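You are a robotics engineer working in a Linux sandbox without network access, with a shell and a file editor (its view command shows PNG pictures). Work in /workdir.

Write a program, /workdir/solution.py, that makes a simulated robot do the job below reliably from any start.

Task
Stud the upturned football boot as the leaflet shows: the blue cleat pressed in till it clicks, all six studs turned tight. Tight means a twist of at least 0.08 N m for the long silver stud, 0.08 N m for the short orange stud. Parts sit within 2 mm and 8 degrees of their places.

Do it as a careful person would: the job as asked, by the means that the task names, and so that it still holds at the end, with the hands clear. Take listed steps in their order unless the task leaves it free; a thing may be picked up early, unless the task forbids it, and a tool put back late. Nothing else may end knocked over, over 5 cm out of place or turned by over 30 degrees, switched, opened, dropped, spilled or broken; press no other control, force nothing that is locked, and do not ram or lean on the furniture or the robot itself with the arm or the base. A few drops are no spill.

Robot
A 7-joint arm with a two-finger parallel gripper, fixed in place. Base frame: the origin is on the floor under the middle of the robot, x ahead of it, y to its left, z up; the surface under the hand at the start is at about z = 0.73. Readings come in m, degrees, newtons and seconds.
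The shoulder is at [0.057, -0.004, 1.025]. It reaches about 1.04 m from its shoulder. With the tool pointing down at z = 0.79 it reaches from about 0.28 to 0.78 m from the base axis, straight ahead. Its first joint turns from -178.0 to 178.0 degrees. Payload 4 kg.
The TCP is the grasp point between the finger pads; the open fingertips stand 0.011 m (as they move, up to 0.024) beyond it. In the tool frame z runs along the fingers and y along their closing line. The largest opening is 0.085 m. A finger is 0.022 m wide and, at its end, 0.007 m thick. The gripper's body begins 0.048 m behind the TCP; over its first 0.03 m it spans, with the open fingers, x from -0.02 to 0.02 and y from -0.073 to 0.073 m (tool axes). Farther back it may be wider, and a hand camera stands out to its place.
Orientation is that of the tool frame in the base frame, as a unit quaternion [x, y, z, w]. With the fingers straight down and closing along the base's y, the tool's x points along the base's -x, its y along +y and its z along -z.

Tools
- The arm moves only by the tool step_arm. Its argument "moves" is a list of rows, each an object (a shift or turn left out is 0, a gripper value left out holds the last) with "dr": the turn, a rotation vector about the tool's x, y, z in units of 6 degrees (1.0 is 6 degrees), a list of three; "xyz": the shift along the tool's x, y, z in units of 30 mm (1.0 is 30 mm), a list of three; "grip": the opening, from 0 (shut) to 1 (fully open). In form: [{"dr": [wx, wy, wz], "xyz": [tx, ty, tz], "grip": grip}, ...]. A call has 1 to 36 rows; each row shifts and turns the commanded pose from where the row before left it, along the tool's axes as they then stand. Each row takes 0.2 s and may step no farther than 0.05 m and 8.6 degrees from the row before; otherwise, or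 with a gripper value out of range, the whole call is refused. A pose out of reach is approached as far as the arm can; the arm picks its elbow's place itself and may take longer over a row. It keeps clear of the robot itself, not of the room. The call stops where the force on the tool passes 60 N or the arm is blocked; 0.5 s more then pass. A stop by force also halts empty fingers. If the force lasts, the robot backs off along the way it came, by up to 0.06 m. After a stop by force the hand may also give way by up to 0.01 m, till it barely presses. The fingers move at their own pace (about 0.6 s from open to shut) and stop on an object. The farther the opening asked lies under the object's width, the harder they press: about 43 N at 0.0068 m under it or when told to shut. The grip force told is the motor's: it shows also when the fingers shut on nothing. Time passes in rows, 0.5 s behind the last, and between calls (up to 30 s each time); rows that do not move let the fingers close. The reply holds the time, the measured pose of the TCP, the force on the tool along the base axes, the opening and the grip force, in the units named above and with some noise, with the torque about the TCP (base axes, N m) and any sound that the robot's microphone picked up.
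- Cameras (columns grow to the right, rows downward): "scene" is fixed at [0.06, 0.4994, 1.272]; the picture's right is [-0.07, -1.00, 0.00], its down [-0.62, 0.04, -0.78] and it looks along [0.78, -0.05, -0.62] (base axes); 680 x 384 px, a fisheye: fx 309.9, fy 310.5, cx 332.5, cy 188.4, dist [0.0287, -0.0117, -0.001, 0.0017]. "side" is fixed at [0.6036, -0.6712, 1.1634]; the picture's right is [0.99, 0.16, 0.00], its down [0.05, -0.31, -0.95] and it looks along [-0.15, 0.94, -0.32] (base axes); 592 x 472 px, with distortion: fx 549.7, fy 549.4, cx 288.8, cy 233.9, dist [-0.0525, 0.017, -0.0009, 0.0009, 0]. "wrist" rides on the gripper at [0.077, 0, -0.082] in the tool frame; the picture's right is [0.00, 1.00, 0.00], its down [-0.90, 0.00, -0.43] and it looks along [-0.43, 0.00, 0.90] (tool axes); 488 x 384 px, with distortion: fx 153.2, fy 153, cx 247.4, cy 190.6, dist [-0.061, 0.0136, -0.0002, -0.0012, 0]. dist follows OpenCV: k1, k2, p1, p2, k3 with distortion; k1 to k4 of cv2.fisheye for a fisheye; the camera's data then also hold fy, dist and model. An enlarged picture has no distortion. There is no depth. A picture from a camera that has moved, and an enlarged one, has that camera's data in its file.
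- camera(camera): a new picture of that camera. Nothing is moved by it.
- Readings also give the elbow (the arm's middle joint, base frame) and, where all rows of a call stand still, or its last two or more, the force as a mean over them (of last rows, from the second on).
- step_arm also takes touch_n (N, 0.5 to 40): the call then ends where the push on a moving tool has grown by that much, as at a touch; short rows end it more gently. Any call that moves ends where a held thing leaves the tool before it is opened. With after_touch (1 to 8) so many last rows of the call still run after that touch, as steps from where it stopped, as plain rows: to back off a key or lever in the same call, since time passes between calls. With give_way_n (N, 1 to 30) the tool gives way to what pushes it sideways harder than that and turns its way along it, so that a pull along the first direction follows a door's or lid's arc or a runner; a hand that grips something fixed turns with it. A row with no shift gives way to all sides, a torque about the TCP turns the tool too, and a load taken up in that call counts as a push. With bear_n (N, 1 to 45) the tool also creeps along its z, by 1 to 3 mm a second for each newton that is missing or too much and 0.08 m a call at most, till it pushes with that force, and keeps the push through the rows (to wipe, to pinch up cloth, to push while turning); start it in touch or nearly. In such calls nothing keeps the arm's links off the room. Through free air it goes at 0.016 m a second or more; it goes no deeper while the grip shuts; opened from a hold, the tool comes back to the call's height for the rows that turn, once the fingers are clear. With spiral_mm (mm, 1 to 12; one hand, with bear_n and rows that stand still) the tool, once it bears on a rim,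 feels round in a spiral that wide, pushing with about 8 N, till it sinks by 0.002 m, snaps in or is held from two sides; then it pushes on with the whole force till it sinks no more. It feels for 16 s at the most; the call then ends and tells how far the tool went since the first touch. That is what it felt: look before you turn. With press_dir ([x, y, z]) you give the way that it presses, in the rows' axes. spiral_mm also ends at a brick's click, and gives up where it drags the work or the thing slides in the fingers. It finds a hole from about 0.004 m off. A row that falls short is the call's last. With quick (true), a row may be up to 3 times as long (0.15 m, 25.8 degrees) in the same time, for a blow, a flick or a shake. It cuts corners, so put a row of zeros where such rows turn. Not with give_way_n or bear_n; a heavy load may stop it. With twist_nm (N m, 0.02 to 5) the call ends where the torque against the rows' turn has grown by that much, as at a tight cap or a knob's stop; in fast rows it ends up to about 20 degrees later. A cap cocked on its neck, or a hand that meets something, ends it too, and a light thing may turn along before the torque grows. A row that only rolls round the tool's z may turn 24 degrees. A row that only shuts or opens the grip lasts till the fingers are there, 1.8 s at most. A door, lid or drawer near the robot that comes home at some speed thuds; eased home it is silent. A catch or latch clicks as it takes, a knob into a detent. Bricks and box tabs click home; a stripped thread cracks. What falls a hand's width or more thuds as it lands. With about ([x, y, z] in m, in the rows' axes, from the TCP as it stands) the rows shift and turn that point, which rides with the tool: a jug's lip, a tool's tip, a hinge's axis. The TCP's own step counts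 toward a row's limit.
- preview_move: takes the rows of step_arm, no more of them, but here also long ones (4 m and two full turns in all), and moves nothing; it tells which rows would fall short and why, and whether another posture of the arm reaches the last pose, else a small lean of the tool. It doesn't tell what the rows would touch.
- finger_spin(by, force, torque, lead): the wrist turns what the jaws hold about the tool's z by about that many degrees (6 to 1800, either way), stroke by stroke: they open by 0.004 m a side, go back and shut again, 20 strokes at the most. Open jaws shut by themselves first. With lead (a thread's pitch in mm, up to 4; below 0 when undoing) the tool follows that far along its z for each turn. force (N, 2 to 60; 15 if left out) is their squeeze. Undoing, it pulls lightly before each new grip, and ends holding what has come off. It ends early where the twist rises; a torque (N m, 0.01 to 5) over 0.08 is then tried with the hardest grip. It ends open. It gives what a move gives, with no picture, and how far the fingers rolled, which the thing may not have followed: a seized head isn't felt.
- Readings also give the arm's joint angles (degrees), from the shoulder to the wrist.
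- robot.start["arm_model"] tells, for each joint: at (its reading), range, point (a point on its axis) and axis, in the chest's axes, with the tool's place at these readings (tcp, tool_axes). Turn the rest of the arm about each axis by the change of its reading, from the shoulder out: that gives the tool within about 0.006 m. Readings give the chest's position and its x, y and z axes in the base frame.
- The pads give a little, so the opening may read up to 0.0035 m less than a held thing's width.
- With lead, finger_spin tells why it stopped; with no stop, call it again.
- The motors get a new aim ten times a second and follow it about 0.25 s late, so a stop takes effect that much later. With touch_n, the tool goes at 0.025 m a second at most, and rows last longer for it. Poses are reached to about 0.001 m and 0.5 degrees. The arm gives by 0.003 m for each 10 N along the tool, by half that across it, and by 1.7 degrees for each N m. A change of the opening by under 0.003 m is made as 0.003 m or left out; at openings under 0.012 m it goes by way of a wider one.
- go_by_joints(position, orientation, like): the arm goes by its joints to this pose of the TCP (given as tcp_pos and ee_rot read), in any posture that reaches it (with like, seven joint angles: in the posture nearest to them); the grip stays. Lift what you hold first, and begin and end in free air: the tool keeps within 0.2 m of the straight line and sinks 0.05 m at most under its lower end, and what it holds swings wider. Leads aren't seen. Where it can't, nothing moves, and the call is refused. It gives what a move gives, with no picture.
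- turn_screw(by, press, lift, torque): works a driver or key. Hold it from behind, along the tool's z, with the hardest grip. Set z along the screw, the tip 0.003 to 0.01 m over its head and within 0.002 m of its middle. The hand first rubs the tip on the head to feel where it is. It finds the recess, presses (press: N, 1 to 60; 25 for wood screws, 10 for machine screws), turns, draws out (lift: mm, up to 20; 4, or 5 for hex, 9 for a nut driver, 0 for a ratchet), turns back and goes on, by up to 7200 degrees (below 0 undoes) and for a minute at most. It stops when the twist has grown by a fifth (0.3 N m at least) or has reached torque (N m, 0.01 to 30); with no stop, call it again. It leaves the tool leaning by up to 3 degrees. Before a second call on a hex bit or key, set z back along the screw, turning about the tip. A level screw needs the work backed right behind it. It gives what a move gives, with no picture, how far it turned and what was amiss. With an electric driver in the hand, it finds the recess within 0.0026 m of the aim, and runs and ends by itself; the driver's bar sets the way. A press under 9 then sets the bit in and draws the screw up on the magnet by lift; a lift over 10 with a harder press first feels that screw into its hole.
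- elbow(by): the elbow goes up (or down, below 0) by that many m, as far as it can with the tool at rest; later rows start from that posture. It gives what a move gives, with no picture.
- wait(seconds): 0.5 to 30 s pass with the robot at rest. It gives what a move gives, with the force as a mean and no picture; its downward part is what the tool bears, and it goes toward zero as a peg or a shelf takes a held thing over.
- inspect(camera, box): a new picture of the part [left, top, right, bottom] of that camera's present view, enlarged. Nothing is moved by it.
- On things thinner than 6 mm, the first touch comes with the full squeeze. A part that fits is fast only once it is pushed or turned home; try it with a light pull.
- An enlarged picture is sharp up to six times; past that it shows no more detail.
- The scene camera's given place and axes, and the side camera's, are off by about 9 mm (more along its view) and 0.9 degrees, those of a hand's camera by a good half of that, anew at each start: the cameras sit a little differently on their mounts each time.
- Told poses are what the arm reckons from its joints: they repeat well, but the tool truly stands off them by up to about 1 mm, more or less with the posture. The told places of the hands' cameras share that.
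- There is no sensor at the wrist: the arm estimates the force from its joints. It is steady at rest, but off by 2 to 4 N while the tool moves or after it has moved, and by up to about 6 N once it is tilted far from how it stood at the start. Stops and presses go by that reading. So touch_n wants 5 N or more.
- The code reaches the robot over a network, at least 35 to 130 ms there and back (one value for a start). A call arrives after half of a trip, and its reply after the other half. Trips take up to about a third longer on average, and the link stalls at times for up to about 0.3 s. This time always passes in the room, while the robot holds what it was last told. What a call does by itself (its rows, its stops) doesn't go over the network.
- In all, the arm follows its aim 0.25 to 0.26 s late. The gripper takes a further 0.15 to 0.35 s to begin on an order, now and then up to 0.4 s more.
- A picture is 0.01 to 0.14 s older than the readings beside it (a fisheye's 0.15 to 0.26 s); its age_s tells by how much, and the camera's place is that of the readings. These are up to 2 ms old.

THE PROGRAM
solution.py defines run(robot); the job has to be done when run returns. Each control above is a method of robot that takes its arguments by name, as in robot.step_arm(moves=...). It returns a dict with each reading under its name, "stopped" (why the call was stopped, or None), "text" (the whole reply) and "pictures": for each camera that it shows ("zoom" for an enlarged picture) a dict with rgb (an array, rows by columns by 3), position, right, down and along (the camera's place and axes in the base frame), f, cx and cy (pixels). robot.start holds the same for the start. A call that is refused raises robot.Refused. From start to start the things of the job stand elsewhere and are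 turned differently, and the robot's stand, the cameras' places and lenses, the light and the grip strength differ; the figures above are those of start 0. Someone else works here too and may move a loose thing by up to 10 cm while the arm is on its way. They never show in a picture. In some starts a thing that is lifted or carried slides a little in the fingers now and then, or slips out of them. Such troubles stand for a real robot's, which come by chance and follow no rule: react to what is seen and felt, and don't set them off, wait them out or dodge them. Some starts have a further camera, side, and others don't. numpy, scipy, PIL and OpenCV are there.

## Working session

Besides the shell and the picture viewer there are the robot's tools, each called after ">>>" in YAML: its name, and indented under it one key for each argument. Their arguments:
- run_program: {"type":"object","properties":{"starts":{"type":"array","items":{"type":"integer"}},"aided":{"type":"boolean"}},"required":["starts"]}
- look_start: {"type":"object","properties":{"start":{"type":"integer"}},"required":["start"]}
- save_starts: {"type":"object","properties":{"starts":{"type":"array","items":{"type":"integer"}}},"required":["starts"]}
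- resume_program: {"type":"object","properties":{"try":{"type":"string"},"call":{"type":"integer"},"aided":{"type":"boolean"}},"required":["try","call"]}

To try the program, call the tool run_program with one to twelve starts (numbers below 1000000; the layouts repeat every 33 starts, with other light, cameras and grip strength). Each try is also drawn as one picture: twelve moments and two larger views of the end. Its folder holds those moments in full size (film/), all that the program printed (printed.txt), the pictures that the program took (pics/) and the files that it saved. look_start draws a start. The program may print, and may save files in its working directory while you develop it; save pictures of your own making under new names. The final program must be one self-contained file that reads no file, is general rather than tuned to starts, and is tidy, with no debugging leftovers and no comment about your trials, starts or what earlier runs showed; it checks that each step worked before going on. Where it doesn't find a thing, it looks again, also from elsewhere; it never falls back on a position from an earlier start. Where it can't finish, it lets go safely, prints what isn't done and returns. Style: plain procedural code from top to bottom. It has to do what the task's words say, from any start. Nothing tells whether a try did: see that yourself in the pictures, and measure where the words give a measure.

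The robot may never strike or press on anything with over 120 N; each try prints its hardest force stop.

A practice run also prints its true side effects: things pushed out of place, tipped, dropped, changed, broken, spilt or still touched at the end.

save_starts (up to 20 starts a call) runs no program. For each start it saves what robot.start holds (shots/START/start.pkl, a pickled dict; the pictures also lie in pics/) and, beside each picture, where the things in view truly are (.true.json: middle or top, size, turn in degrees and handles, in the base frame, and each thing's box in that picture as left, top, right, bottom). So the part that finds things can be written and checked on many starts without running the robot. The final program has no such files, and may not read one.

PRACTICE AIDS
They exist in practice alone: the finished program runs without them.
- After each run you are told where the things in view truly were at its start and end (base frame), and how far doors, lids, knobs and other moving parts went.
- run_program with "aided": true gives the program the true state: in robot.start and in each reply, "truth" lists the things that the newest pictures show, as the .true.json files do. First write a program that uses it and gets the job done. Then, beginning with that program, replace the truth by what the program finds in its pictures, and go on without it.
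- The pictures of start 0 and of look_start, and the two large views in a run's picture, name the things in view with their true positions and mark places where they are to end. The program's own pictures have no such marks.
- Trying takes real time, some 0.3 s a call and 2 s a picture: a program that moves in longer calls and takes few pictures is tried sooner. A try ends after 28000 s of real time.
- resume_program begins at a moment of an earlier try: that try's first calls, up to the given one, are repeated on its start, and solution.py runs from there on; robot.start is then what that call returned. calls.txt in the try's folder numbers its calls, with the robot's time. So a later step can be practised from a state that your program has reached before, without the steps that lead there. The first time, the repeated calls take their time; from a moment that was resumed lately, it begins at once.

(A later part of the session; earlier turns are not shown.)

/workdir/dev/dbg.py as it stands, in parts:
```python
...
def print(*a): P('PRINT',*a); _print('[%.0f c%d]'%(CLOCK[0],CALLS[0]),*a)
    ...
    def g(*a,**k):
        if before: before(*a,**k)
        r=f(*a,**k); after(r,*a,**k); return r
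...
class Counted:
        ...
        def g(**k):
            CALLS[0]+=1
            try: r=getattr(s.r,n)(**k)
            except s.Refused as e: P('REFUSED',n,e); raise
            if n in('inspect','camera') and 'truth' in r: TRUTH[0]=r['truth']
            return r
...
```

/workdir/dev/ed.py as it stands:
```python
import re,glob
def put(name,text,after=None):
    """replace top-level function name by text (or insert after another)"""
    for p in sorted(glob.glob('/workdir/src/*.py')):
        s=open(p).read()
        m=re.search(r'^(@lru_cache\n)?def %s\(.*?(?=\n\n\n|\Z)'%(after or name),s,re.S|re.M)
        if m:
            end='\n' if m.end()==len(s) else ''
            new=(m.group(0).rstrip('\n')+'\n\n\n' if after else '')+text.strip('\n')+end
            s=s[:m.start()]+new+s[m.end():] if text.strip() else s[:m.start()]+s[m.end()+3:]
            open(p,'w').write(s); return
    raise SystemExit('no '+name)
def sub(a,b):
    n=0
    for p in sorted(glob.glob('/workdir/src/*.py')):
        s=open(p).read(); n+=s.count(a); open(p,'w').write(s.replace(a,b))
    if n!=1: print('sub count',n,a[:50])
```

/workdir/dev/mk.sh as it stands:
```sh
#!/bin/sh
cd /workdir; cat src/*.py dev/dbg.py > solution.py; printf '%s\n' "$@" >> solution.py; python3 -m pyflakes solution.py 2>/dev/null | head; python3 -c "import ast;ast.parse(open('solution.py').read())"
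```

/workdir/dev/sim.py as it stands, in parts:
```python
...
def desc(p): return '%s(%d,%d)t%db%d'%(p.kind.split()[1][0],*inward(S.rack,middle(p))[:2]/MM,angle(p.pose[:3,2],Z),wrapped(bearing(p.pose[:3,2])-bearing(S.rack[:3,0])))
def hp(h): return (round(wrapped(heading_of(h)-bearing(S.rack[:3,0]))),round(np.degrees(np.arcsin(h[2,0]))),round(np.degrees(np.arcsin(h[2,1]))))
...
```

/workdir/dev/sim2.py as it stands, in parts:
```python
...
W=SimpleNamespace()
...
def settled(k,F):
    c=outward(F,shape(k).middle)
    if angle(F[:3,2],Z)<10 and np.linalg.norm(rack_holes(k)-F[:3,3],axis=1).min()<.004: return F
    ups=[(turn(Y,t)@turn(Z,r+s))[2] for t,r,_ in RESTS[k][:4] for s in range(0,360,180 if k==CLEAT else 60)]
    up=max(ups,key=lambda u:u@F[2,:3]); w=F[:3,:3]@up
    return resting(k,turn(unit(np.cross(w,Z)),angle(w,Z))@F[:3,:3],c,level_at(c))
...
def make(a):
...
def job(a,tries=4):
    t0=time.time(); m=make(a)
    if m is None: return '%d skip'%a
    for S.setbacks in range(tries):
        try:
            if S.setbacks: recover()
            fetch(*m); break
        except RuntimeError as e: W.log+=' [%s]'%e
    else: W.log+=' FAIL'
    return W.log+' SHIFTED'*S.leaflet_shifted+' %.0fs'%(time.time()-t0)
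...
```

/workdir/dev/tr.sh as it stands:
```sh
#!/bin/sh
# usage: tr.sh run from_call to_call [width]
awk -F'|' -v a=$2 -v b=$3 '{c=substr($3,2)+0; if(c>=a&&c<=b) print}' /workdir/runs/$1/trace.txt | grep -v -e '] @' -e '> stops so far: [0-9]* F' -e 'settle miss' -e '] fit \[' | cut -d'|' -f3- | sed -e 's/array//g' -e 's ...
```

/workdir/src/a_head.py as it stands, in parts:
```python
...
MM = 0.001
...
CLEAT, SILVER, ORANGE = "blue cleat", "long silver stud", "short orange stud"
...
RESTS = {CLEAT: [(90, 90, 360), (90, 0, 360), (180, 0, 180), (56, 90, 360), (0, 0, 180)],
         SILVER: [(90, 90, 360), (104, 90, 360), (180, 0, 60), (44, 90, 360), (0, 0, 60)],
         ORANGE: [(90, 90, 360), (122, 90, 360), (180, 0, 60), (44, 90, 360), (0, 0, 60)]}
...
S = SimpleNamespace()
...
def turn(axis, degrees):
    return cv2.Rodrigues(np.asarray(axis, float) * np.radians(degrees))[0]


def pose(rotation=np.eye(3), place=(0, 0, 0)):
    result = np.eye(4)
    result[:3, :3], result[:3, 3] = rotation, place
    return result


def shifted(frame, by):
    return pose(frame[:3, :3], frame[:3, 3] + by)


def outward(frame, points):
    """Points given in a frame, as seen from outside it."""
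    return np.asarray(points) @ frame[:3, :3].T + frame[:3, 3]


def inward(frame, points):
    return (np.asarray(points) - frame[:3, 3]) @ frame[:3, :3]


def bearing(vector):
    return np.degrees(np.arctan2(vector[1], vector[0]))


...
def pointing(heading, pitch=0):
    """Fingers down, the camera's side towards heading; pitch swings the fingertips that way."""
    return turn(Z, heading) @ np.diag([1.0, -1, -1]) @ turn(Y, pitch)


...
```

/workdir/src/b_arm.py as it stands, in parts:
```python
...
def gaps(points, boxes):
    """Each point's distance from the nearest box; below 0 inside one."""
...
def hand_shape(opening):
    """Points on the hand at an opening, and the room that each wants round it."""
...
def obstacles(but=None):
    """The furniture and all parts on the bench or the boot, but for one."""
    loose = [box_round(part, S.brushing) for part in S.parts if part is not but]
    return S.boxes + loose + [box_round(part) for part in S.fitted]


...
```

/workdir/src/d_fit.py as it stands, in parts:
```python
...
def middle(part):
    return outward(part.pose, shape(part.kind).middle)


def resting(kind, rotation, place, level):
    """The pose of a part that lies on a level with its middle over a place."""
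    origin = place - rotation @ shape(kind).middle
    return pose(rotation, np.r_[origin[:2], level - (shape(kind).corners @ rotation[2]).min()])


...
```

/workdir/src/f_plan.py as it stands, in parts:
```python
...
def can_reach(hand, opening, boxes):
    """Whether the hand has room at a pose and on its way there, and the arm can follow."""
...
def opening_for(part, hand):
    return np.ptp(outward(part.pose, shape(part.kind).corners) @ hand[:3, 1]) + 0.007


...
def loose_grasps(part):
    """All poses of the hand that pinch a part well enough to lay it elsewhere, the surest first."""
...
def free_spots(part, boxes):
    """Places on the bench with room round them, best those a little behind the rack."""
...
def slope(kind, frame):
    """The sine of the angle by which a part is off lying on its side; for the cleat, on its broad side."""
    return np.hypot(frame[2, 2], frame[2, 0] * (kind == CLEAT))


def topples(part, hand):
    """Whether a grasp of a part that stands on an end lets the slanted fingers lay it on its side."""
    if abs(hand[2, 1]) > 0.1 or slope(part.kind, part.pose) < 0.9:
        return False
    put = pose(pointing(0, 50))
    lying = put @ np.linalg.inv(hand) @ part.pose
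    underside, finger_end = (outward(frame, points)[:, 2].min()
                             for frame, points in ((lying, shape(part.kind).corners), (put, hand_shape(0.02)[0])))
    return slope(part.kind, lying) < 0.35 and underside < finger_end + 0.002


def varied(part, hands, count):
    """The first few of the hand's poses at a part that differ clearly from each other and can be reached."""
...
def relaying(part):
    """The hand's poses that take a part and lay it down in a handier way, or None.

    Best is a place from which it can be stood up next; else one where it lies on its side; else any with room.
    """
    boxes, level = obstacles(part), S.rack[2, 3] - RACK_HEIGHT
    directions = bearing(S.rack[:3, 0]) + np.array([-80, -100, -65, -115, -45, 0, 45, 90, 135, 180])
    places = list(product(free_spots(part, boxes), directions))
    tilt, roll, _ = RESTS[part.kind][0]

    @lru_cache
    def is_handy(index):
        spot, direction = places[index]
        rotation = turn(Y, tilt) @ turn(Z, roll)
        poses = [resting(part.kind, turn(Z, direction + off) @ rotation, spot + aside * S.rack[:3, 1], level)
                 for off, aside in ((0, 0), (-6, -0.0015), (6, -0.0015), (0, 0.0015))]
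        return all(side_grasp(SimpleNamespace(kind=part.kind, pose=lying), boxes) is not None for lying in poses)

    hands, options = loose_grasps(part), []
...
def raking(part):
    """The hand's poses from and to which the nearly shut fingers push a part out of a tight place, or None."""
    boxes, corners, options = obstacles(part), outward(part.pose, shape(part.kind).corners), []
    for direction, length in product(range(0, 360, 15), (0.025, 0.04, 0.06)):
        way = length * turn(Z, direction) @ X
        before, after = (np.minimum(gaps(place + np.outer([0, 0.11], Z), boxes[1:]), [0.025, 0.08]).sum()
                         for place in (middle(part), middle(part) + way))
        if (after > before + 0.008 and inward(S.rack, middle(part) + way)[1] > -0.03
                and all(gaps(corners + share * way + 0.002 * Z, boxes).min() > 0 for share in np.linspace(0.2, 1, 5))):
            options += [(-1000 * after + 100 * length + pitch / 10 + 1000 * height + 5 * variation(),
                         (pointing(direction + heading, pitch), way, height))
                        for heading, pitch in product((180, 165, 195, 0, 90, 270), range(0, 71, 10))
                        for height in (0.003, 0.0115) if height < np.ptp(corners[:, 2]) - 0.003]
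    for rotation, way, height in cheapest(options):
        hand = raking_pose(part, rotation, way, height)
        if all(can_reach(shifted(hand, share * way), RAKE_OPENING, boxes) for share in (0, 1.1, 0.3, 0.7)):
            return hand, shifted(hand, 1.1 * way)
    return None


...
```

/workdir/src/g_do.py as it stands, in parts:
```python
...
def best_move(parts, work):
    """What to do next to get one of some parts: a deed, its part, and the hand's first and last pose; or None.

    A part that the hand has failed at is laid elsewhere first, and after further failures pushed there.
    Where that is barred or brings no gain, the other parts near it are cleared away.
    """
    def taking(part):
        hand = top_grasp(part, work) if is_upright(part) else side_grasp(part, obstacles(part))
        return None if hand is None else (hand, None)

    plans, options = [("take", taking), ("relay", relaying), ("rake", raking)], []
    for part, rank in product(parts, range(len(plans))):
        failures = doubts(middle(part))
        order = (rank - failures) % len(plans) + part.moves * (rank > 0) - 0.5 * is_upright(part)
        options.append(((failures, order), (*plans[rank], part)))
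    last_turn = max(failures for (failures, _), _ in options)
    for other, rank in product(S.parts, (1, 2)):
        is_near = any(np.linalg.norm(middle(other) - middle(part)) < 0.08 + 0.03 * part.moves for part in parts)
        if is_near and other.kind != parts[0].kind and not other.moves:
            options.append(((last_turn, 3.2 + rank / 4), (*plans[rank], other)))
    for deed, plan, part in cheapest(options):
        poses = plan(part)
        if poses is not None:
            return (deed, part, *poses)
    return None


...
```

```bash
cd /workdir && cat > dev/q1.py <<'E'
import sys; A=sys.argv[1:]; sys.argv=sys.argv[:1]
exec(open('/workdir/dev/sim2.py').read())
def why(h,w,boxes):
    pts,want=hand_shape(w); g=np.array([gaps(outward(h,pts),[b])-want for b in boxes]); b,p=np.unravel_index(g.argmin(),g.shape)
    return 'room %.1f box %d pt %s'%(g.min()/MM,b,(pts[p]/MM).round())
for a in (52,47):
  make(a); part=[p for p in W.parts if p.kind==CLEAT][0]
  for n in range(3):
    boxes=obstacles(part); H=[h for h in loose_grasps(part) if topples(part,h)]
    print(desc(part),'xdir',round(bearing(part.pose[:3,0])-bearing(S.rack[:3,0])),len(H),(inward(S.rack,S.arm.shoulder)/MM).round())
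    print(sorted(set((hp(h),round(opening_for(part,h)/MM),can_reach(h,opening_for(part,h),boxes)) for h in H)))
    for h in varied(part,H,4):
        print(hp(h),(inward(h,middle(part))/MM).round(1))
        for t in (60,75,90):
          tipped=turn(h[:3,1],t)@part.pose[:3,:3]
          for d in (-80,90):
            lying=resting(CLEAT,turn(Z,bearing(S.rack[:3,0])+d-bearing(tipped[:,2]))@tipped,free_spots(part,boxes)[0],.73); put=shifted(lying@np.linalg.inv(part.pose)@h,.004*Z)
            print('   ',t,d,hp(put),why(put,opening_for(part,h)+.008,boxes),can_reach(put,opening_for(part,h)+.008,boxes))
    h,put=relaying(part); part.pose=settled(CLEAT,put@np.linalg.inv(h)@part.pose)
E
python3 dev/q1.py
```

```text
c(207,132)t180b-99 xdir 81 0 [ 424. -378.  279.]
[]
c(210,38)t180b-80 xdir 100 0 [ 424. -378.  279.]
[]
c(209,3)t90b90 xdir 180 0 [ 424. -378.  279.]
[]
c(75,52)t180b-29 xdir 150 0 [-282. -493.  279.]
[]
c(220,54)t180b-82 xdir 100 0 [-282. -493.  279.]
[]
c(220,39)t180b-76 xdir 103 0 [-282. -493.  279.]
[]
```

```bash
cd /workdir && python3 - <<'E'
exec(open('/workdir/dev/ed.py').read())
sub("put = pose(pointing(0, 50))","put = pose(pointing(0, 60 if part.kind == CLEAT else 50))")
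sub("return slope(part.kind, lying) < 0.35 and underside < finger_end + 0.002","return slope(part.kind, lying) < (0.55 if part.kind == CLEAT else 0.35) and underside < finger_end + 0.002")
E
python3 dev/q1.py | cut -c1-400 | head -60
```

```text
c(207,132)t180b-99 xdir 81 22 [ 424. -378.  279.]
[((-179, -8, 0), 28, False), ((-179, 0, 0), 28, False), ((-169, -8, 0), 28, False), ((-29, -8, 0), 28, True), ((-19, -8, 0), 28, True), ((-19, 0, 0), 28, True), ((-9, -8, 0), 27, True), ((-9, 0, 0), 27, True), ((1, -8, 0), 28, True), ((1, 0, 0), 28, True), ((11, -8, 0), 28, True), ((151, -8, 0), 28, False), ((161, -8, 0), 28, False), ((161, 0, 0), 28, False), ((171, -8, 0), 27, False), ((171, 0, 0
(-9, 0, 0) [-4. -0. -8.]
    60 -80 (-80, 60, 0) room -47.4 box 13 pt [ -43.  -16. -298.] False
    60 90 (90, 60, 0) room -1.5 box 18 pt [-11. -32. -26.] False
    75 -80 (-80, 75, 0) room -67.0 box 13 pt [ -35.  -30. -298.] False
    75 90 (90, 75, 0) room -5.2 box 18 pt [-11. -32. -33.] False
    90 -80 (-80, 90, 0) room -70.5 box 13 pt [  23.  -40. -298.] False
    90 90 (90, 90, 0) room -12.0 box 0 pt [ -56.  -17. -100.] False
(11, -8, 0) [-4.5 -0.  -5.9]
    60 -80 (-80, 52, 0) room -30.9 box 13 pt [ -43.  -16. -298.] False
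    60 90 (90, 52, 0) room 1.3 box 18 pt [-11. -32. -19.] False
    75 -80 (-80, 67, 0) room -60.5 box 13 pt [ -43.  -16. -298.] False
    75 90 (90, 67, 0) room -1.9 box 18 pt [-11. -32. -26.] False
    90 -80 (-80, 82, 0) room -71.2 box 13 pt [  -8.  -45. -298.] False
    90 90 (90, 82, 0) room -6.2 box 18 pt [-11. -32. -26.] False
(-29, -8, 0) [-4.5 -0.  -5.9]
    60 -80 (-80, 52, 0) room -30.9 box 13 pt [ -43.  -16. -298.] False
    60 90 (90, 52, 0) room 1.3 box 18 pt [-11. -32. -19.] False
    75 -80 (-80, 67, 0) room -60.5 box 13 pt [ -43.  -16. -298.] False
    75 90 (90, 67, 0) room -1.9 box 18 pt [-11. -32. -26.] False
    90 -80 (-80, 82, 0) room -71.2 box 13 pt [  -8.  -45. -298.] False
    90 90 (90, 82, 0) room -6.2 box 18 pt [-11. -32. -26.] False
c(210,3)t89b90 xdir 180 0 [ 424. -378.  279.]
[]
c(210,39)t89b-80 xdir 10 0 [ 424. -378.  279.]
[]
c(75,52)t180b-29 xdir 150 22 [-282. -493.  279.]
[((-140, -8, 0), 28, False), ((-130, -8, 0), 28, False), ((-130, 0, 0), 28, False), ((-120, -8, 0), 27, False), ((-120, 0, 0), 27, False), ((-110, -8, 0), 28, True), ((-110, 0, 0), 28, False), ((-100, -8, 0), 28, True), ((40, -8, 0), 28, False), ((50, -8, 0), 28, False), ((50, 0, 0), 28, False), ((60, -8, 0), 27, False), ((60, 0, 0), 27, False), ((70, -8, 0), 28, False), ((70, 0, 0), 28, False), (
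(-100, -8, 0) [-4.5  0.  -5.9]
    60 -80 (-80, 52, 0) room -35.9 box 13 pt [ -43.  -16. -298.] False
    60 90 (90, 52, 0) room 5.6 box 0 pt [-11.  18.   0.] True
    75 -80 (-80, 67, 0) room -65.5 box 13 pt [ -43.  -16. -298.] False
    75 90 (90, 67, 0) room -4.2 box 1 pt [-19.  18. -40.] False
    90 -80 (-80, 82, 0) room -71.0 box 13 pt [  23.  -40. -298.] False
    90 90 (90, 82, 0) room -14.3 box 1 pt [-19.  18. -50.] False
c(220,54)t180b-82 xdir 100 22 [-282. -493.  279.]
[((-180, -8, 0), 28, True), ((-180, 0, 0), 28, False), ((-170, -8, 0), 27, True), ((-170, 0, 0), 27, False), ((-160, -8, 0), 28, True), ((-160, 0, 0), 28, False), ((-150, -8, 0), 28, True), ((-10, -8, 0), 28, False), ((0, -8, 0), 28, False), ((0, 0, 0), 28, False), ((10, -8, 0), 27, False), ((10, 0, 0), 27, False), ((20, -8, 0), 28, False), ((20, 0, 0), 28, False), ((30, -8, 0), 28, False), ((170,
(-170, -8, 0) [-4.5  0.  -5.9]
    60 -80 (-80, 52, 0) room -30.9 box 13 pt [ -43.  -16. -298.] False
    60 90 (90, 52, 0) room 1.3 box 14 pt [-14.  40. -45.] True
    75 -80 (-80, 67, 0) room -60.5 box 13 pt [ -43.  -16. -298.] False
    75 90 (90, 67, 0) room -0.8 box 22 pt [-19. -32. -40.] False
    90 -80 (-80, 82, 0) room -71.2 box 13 pt [  -8.  -45. -298.] False
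    90 90 (90, 82, 0) room -7.9 box 21 pt [-20. -23. -85.] False
(-150, -8, 0) [-4.5  0.  -5.9]
    60 -80 (-80, 52, 0) room -30.9 box 13 pt [ -43.  -16. -298.] False
    60 90 (90, 52, 0) room 2.7 box 14 pt [-14.  41. -45.] True
    75 -80 (-80, 67, 0) room -60.5 box 13 pt [ -43.  -16. -298.] False
    75 90 (90, 67, 0) room -1.3 box 22 pt [-19. -33. -40.] False
    90 -80 (-80, 82, 0) room -71.2 box 13 pt [  -8.  -45. -298.] False
    90 90 (90, 82, 0) room -8.3 box 21 pt [-20. -23. -85.] False
(170, -8, 0) [-4.5 -0.  -5.9]
    60 -80 (-80, 52, 0) room -30.9 box 13 pt [ -43.  -16. -298.] False
    60 90 (90, 52, 0) room 2.7 box 14 pt [-14.  41. -45.] True
    75 -80 (-80, 67, 0) room -60.5 box 13 pt [ -43.  -16. -298.] False
    75 90 (90, 67, 0) room -1.3 box 22 pt [-19. -33. -40.] False
    90 -80 (-80, 82, 0) room -71.2 box 13 pt [  -8.  -45. -298.] False
    90 90 (90, 82, 0) room -8.3 box 21 pt [-20. -23. -85.] False
c(219,38)t89b0 xdir -90 0 [-282. -493.  279.]
```

```bash
cd /workdir && python3 - <<'E'
exec(open('/workdir/dev/ed.py').read())
sub("    put = pose(pointing(0, 60 if part.kind == CLEAT else 50))\n","    pitch, steepest = (60, 0.55) if part.kind == CLEAT else (50, 0.35)\n    put = pose(pointing(0, pitch))\n")
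sub("< (0.55 if part.kind == CLEAT else 0.35) and","< steepest and")
E
sed -i "s/else: W.log+=' FAIL'/else: W.log+=' FAIL '+' '.join(desc(p) for p in W.parts if p.kind==m[0])/" dev/sim2.py
export OMP_NUM_THREADS=1; (python3 dev/sim2.py "[52]+list(range(106,500,2))" > /tmp/sa.txt 2>&1 & python3 dev/sim2.py "[47]+list(range(107,500,2))" > /tmp/sb.txt 2>&1; wait); wc -l /tmp/s[ab].txt
```

```text
Still running in the background as job /tmp/bash_jobs.1000/122dadfaafd3 (pid 5038).
```

```bash
cd /workdir; sleep 560; wc -l /tmp/s[ab].txt; cat /tmp/s[ab].txt | awk 'NF>8 || /CRASH/' | sed -e 's/\[the hand cannot get at a [a-z ]*\]/!/g' | cut -c1-330
```

```text
  173 /tmp/sa.txt
  154 /tmp/sb.txt
  327 total
142 L10 m0 re:c(-17,-29)t180b63 re:c(149,43)t180b-80 re:c(149,44)t90b89 ta:c(149,43)t90b-100 ta:c(137,0)t0b-28 19s
194 L29 m0 NONE re:c(-162,102)t56b84 ta:c(185,39)t90b-66 ta:c(137,0)t0b-107 SHIFTED 23s
228 L30 m0 re:s(116,84)t90b14 re:s(53,85)t90b-81 re:o(75,48)t90b-121 re:c(92,25)t90b-172e re:c(145,74)t90b0e ta:c(119,74)t90b-116 ta:c(137,0)t0b89 38s
248 L17 m1 NONE re:o(-168,97)t90b129 ta:o(-95,44)t90b135 ta:o(46,0)t0b-152 SHIFTED 22s
342 L12 m0 re:c(56,38)t180b129 re:c(180,38)t180b89 re:c(125,74)t90b90 ta:c(179,39)t90b44 ta:c(137,0)t0b-5 22s
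350 L20 m1 NONE [IK slide] NONE ! NONE ! NONE ! FAIL s(-159,123)t104b177 SHIFTED 51s
358 L28 m1 re:o(-22,62)t90b-112 NONE NONE ! re:c(-1,92)t90b1 ta:c(181,38)t90b-45 ta:c(137,0)t0b-137 SHIFTED 38s
370 L7 m0 re:o(86,75)t90b140 NONE NONE ! NONE ! NONE ! NONE ! FAIL s(61,150)t90b167 SHIFTED 66s
382 L19 m0 re:c(79,61)t180b-158 re:c(204,39)t180b-63 re:c(145,79)t90b91 ta:c(205,39)t90b-45 ta:c(137,0)t0b0 23s
420 L24 m0 re:s(16,28)t180b128 re:s(120,44)t180b-80 re:s(180,39)t104b54 ta:s(179,39)t89b0 ta:s(45,0)t0b3 25s
434 L5 m0 NONE NONE ! NONE ! NONE ! NONE ! FAIL c(61,135)t90b-22 SHIFTED 42s
438 L9 m0 NONE NONE ! NONE ! NONE ! NONE ! FAIL o(33,137)t90b160 SHIFTED 28s
47 L14 m0 re:c(74,52)t180b-30 re:c(219,53)t180b-91 re:c(220,39)t90b0 ta:c(219,38)t90b-80 ta:c(137,0)t0b78 25s
107 L8 m0 re:o(26,50)t90b-116 NONE NONE ! re:o(25,44)t90b-81 NONE ! re:o(25,43)t90b-78 NONE ! re:o(25,43)t90b-100 NONE ! FAIL c(-10,111)t90b81 SHIFTED 69s
271 L7 m0 NONE NONE ! NONE ! NONE ! NONE ! FAIL s(12,141)t90b-84 SHIFTED 70s
349 L19 m0 re:c(76,-27)t90b-84e re:c(34,43)t90b-99e re:c(35,44)t90b-99e re:o(-93,69)t90b120 re:o(76,29)t90b114 re:o(-52,80)t90b95 re:s(171,16)t90b145 re:s(33,-41)t90b40 re:o(-62,-45)t90b-140 re:c(35,44)t90b-101e [no blue cleat could be stood up] re:c(39,43)t90b-79e re:c(40,43)t90b-81e re:c(39,43)t90b-80e re:o(205,38)t90b-99 re:o
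371 L8 m0 re:o(25,50)t90b-115 re:c(41,47)t90b36e re:c(40,44)t90b177 ta:c(219,39)t90b-78 ta:c(138,0)t0b91 29s
```

```bash
cd /workdir; grep "^349" /tmp/sb.txt | cut -c300-1500; cat > dev/q1.py <<'E'
import sys; A=sys.argv[1:]; sys.argv=sys.argv[:1]
exec(open('/workdir/dev/sim2.py').read())
for a in (349,):
  make(a); part=[p for p in W.parts if p.kind==CLEAT][0]
  for n in range(2):
    boxes=obstacles(part); G=loose_grasps(part); H=[h for h in G if topples(part,h)]
    print(desc(part),len(H),(inward(S.rack,S.arm.shoulder)/MM).round())
    print(sorted(set((hp(h),round(opening_for(part,h)/MM),can_reach(h,opening_for(part,h),boxes)) for h in H)))
    print(sorted(set((hp(h),round(opening_for(part,h)/MM),can_reach(h,opening_for(part,h),boxes)) for h in G if hp(h)[1:]==(0,0))))
    print([(inward(S.rack,s)/MM).round()[:2] for s in free_spots(part,boxes)])
    h,put=relaying(part); part.pose=settled(CLEAT,put@np.linalg.inv(h)@part.pose)
E
python3 dev/q1.py
```

```text
0b-80e re:o(205,38)t90b-99 re:o(144,49)t90b-179 re:o(180,73)t90b-112 re:s(-71,45)t90b-115 re:s(0,44)t90b-65 re:o(-125,74)t90b-65 re:c(40,43)t90b-78e [no blue cleat could be stood up] re:c(39,43)t90b-78e re:c(39,43)t90b-78e re:c(40,43)t90b-79e re:o(205,37)t90b-79 re:o(145,42)t90b-78 re:o(104,43)t90b-81 re:s(-70,44)t90b-80 re:s(0,43)t90b-80 re:o(-124,44)t90b-80 re:c(40,44)t90b-79e [no blue cleat could be stood up] re:c(41,43)t90b-79e re:c(-109,43)t90b-100e re:c(215,4)t89b-178 ta:c(214,78)t89b46 ta:c(138,0)t0b-91 174s
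c(76,-27)t90b-83 124 [ 424. -377.  279.]
[((-174, -24, 0), 26, False), ((-174, -16, 0), 26, False), ((-174, -8, 0), 26, False), ((-174, 0, 0), 26, False), ((-164, -16, 0), 26, False), ((-164, -8, 0), 26, False), ((-164, 0, 0), 26, False), ((-154, -16, 0), 26, False), ((-154, -8, 0), 26, False), ((-14, -16, 0), 26, False), ((-14, -8, 0), 26, False), ((-4, -16, 0), 26, False), ((-4, -8, 0), 26, False), ((-4, 0, 0), 26, False), ((6, -24, 0), 26, False), ((6, -16, 0), 26, False), ((6, -8, 0), 26, False), ((6, 0, 0), 26, False), ((16, -40, 0), 26, False), ((16, -32, 0), 26, False), ((16, -24, 0), 26, False), ((16, -16, 0), 26, False), ((16, -8, 0), 26, False), ((16, 0, 0), 26, False), ((26, -40, 0), 26, False), ((26, -32, 0), 26, False), ((26, -24, 0), 26, False), ((26, -16, 0), 26, False), ((26, -8, 0), 26, False), ((166, -40, 0), 26, False), ((166, -32, 0), 26, False), ((166, -24, 0), 26, False), ((166, -16, 0), 26, False), ((166, -8, 0), 26, False), ((176, -40, 0), 26, False), ((176, -32, 0), 26, False), ((176, -24, 0), 26, False), ((176, -16, 0), 26, False), ((176, -8, 0), 26, False), ((176, 0, 0), 26, False)]
[((-174, 0, 0), 26, False), ((-164, 0, 0), 26, False), ((-154, 0, 0), 26, False), ((-84, 0, 0), 19, False), ((-84, 0, 0), 19, True), ((-14, 0, 0), 26, False), ((-4, 0, 0), 26, False), ((6, 0, 0), 26, False), ((16, 0, 0), 26, False), ((26, 0, 0), 26, False), ((96, 0, 0), 19, False), ((96, 0, 0), 19, True), ((166, 0, 0), 26, False), ((176, 0, 0), 26, False)]
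[array([110.,  44.]), array([35., 44.]), array([ 0., 44.]), array([205.,  39.]), array([-35.,  44.]), array([145.,  49.]), array([-120.,   44.]), array([175.,  64.]), array([75., 69.]), array([20., 74.]), array([220.,   9.]), array([220.,  69.])]
c(35,43)t90b-100 124 [ 424. -377.  279.]
[((-180, -16, 0), 26, False), ((-180, -8, 0), 26, False), ((-180, 0, 0), 26, False), ((-170, -16, 0), 26, False), ((-170, -8, 0), 26, False), ((-30, -16, 0), 26, False), ((-30, -8, 0), 26, False), ((-20, -16, 0), 26, False), ((-20, -8, 0), 26, False), ((-20, 0, 0), 26, False), ((-10, -24, 0), 26, False), ((-10, -16, 0), 26, False), ((-10, -8, 0), 26, False), ((-10, 0, 0), 26, False), ((0, -40, 0), 26, False), ((0, -32, 0), 26, False), ((0, -24, 0), 26, False), ((0, -16, 0), 26, False), ((0, -8, 0), 26, False), ((0, 0, 0), 26, False), ((10, -40, 0), 26, False), ((10, -32, 0), 26, False), ((10, -24, 0), 26, False), ((10, -16, 0), 26, False), ((10, -8, 0), 26, False), ((150, -40, 0), 26, False), ((150, -32, 0), 26, False), ((150, -24, 0), 26, False), ((150, -16, 0), 26, False), ((150, -8, 0), 26, False), ((160, -40, 0), 26, False), ((160, -32, 0), 26, False), ((160, -24, 0), 26, False), ((160, -16, 0), 26, False), ((160, -8, 0), 26, False), ((160, 0, 0), 26, False), ((170, -24, 0), 26, False), ((170, -16, 0), 26, False), ((170, -8, 0), 26, False), ((170, 0, 0), 26, False)]
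[((-180, 0, 0), 26, False), ((-170, 0, 0), 26, False), ((-100, 0, 0), 19, False), ((-100, 0, 0), 19, True), ((-30, 0, 0), 26, False), ((-20, 0, 0), 26, False), ((-10, 0, 0), 26, False), ((0, 0, 0), 26, False), ((10, 0, 0), 26, False), ((80, 0, 0), 19, False), ((150, 0, 0), 26, False), ((160, 0, 0), 26, False), ((170, 0, 0), 26, False)]
[array([35., 44.]), array([ 0., 44.]), array([-35.,  44.]), array([110.,  44.]), array([205.,  39.]), array([-120.,   44.]), array([145.,  49.]), array([60., 69.]), array([20., 74.]), array([175.,  64.]), array([-15.,  74.]), array([95., 74.])]
```

```bash
cd /workdir && python3 - <<'E'
exec(open('/workdir/dev/ed.py').read())
sub('''    tilt, roll, _ = RESTS[part.kind][0]

    @lru_cache''','''    if part.moves:
        S.chance.shuffle(places)
    tilt, roll, _ = RESTS[part.kind][0]

    @lru_cache''')
sub("< 0.08 + 0.03 * part.moves","< 0.08 + 0.01 * part.moves")
sub("3.2 + rank / 4","4.2 + rank / 4")
E
sleep 200; wc -l /tmp/s[ab].txt; cat /tmp/s[ab].txt | awk '$1>380' | awk 'NF>8 || /CRASH/' | sed -e 's/\[the hand cannot get at a [a-z ]*\]/!/g' | cut -c1-330;  OMP_NUM_THREADS=1 python3 dev/sim2.py "[349,142,342,382,228]" | cut -c1-500
```

```text
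  198 /tmp/sa.txt
  175 /tmp/sb.txt
  373 total
382 L19 m0 re:c(79,61)t180b-158 re:c(204,39)t180b-63 re:c(145,79)t90b91 ta:c(205,39)t90b-45 ta:c(137,0)t0b0 23s
420 L24 m0 re:s(16,28)t180b128 re:s(120,44)t180b-80 re:s(180,39)t104b54 ta:s(179,39)t89b0 ta:s(45,0)t0b3 25s
434 L5 m0 NONE NONE ! NONE ! NONE ! NONE ! FAIL c(61,135)t90b-22 SHIFTED 42s
438 L9 m0 NONE NONE ! NONE ! NONE ! NONE ! FAIL o(33,137)t90b160 SHIFTED 28s
419 L23 m0 NONE [IK slide] NONE ! NONE ! NONE ! FAIL s(26,138)t90b169 SHIFTED 63s
449 L20 m0 re:c(43,79)t180b-85 re:c(44,44)t180b-176 re:c(44,44)t180b-97 ta:c(180,39)t90b43 ta:c(138,0)t0b42 18s
349 L19 m0 re:c(76,-27)t90b-84e re:c(34,43)t90b-99e re:c(145,49)t90b45e ta:c(170,60)t90b178 ta:c(138,0)t0b-179 21s
142 L10 m0 re:c(-17,-29)t180b63 re:c(149,43)t180b-80 re:c(114,44)t90b89 ta:c(209,73)t90b89 ta:c(137,0)t0b111 17s
342 L12 m0 re:c(56,38)t180b129 re:c(180,38)t180b89 re:c(125,74)t90b90 ta:c(219,39)t90b44 ta:c(137,0)t0b-5 20s
382 L19 m0 re:c(79,61)t180b-158 re:c(204,39)t180b-63 re:c(145,79)t90b91 ta:c(220,9)t90b-100 ta:c(137,0)t0b179 19s
228 L30 m0 re:s(116,84)t90b14 re:s(53,85)t90b-81 re:o(75,48)t90b-121 re:c(92,25)t90b-172e re:c(145,74)t90b0e ta:c(119,74)t90b-116 ta:c(137,0)t0b89 35s
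```

```bash
cd /workdir && pkill -f sim2.py; python3 - <<'E'
exec(open('/workdir/dev/ed.py').read())
sub("(0.025, 0.04, 0.06)","(0.025, 0.04, 0.06, 0.12)")
E
export OMP_NUM_THREADS=1; (timeout 500 python3 dev/sim2.py "[434,438,419,68,350]" > /tmp/sa.txt 2>&1 & timeout 500 python3 dev/sim2.py "[370,107,271,33,84]" > /tmp/sb.txt 2>&1; wait); cat /tmp/s[ab].txt | sed -e 's/\[the hand cannot get at a [a-z ]*\]/!/g' | cut -c1-330
```

```text
434 L5 m0 NONE NONE ! NONE ! NONE ! NONE ! FAIL c(61,135)t90b-22 SHIFTED 66s
438 L9 m0 NONE NONE ! NONE ! NONE ! NONE ! FAIL o(33,137)t90b160 SHIFTED 41s
419 L23 m0 NONE [IK slide] NONE ! NONE ! NONE ! FAIL s(26,138)t90b169 SHIFTED 92s
68 L2 m0 NONE NONE ! NONE ! NONE ! NONE ! FAIL s(8,121)t90b0 SHIFTED 134s
350 L20 m1 NONE [IK slide] NONE ! NONE ! NONE ! FAIL s(-159,123)t104b177 SHIFTED 51s
370 L7 m0 re:o(86,75)t90b140 NONE NONE ! NONE ! NONE ! NONE ! FAIL s(61,150)t90b167 SHIFTED 114s
107 L8 m0 re:o(26,50)t90b-116 NONE NONE ! re:o(25,44)t90b-81 NONE ! re:o(25,43)t90b-78 NONE ! re:o(25,43)t90b-100 NONE ! FAIL c(-10,111)t90b81 SHIFTED 81s
271 L7 m0 NONE NONE ! NONE ! NONE ! NONE ! FAIL s(12,141)t90b-84 SHIFTED 92s
33 L0 m0 NONE [IK slide] NONE ! NONE ! NONE ! FAIL o(31,148)t90b85 SHIFTED 32s
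84 L18 m1 NONE NONE ! NONE ! NONE ! NONE ! FAIL o(-158,139)t90b122 SHIFTED 32s
```

```bash
cd /workdir && python3 - <<'E'
exec(open('/workdir/dev/ed.py').read())
sub("(0.025, 0.04, 0.06, 0.12)","(0.025, 0.04, 0.06)")
E
sh dev/mk.sh "short()" && awk 'length>120' src/*.py; sh dev/tr.sh 051_start132 540 600 200 | grep -v "^c[0-9]*|v[0-9]*\] identify silver"
```

```text
c547|v143] touch -1.10 off [0.27 0.18] (20, 0, 0)
c553|v144] standing 36 {'name': 'short orange stud', 'centre': [0.695, 0.034, 0.872], 'size': [0.016, 0.018, 0.02], 'yaw': 125.0, 'tilt': 0, 'foot_top_z': [0.862, 0.882]}
c553|v144] work namespace(heading=60, lean=0, stroke=120, seat=([0.66, 0. , 0.86]), turned=None)
c557|v145] leaflet [-190.27 55.75 -14.28]
c559|v147] identify orange [-171. 28. -8.] o(-173.5,27.1,-8.0)t90b58/1.14 TRUE ('orange', ([-0.98, -0.99, 0.28]), 90)
c563|v151] survey o(-173.5,27.1,-8.0)t90b58/1.14
c563|v151] move relay o(-173.5,27.1,-8.0)t90b58/1.14 (-32, 0, 0) (170, 0, 0) [180. 39. -14.5]
c567|v152] identify orange [-173. 27. -8.] None TRUE None
c567|v152] PRINT Setback: the short orange stud is not where it was seen.
c575|v153] leaflet [-190.27 55.75 -14.28]
c583|v159] identify orange [-248. -10. -8.] o(-249.7,-11.3,-8.0)t90b56/1.04 TRUE ('orange', ([-1.1 , -0.52, 0.28]), 90)
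c586|v162] survey o(-249.7,-11.3,-8.0)t90b56/1.04
c586|v162] move take o(-249.7,-11.3,-8.0)t90b56/1.04 (56, 0, 0) False False
c590|v163] identify orange [-250. -11. -8.] o(-249.3,-10.8,-8.0)t90b55/1.43 TRUE ('orange', ([-0.5 , -0.42, 0.28]), 90)
c594|v163] pick None w18.4
c596|v164] held w18.4 prior [-6.33 -0. -6.15] a90 fit [-6.33 0.24 -6.15] a90 1.24 free [-6.33 0.24 -6.21] a90 1.25 TRUE (([-6.27, -0.54, -5.69]), 90, 90)
c600|v165] held w18.4 prior [-6.33 0. -6.15] a90 fit [-6.48 -0.13 -6.28] a90 1.35 free [-6.4 -0.11 -6.17] a89 1.39 TRUE (([-6.33, -0.58, -5.64]), 0, 0)
```

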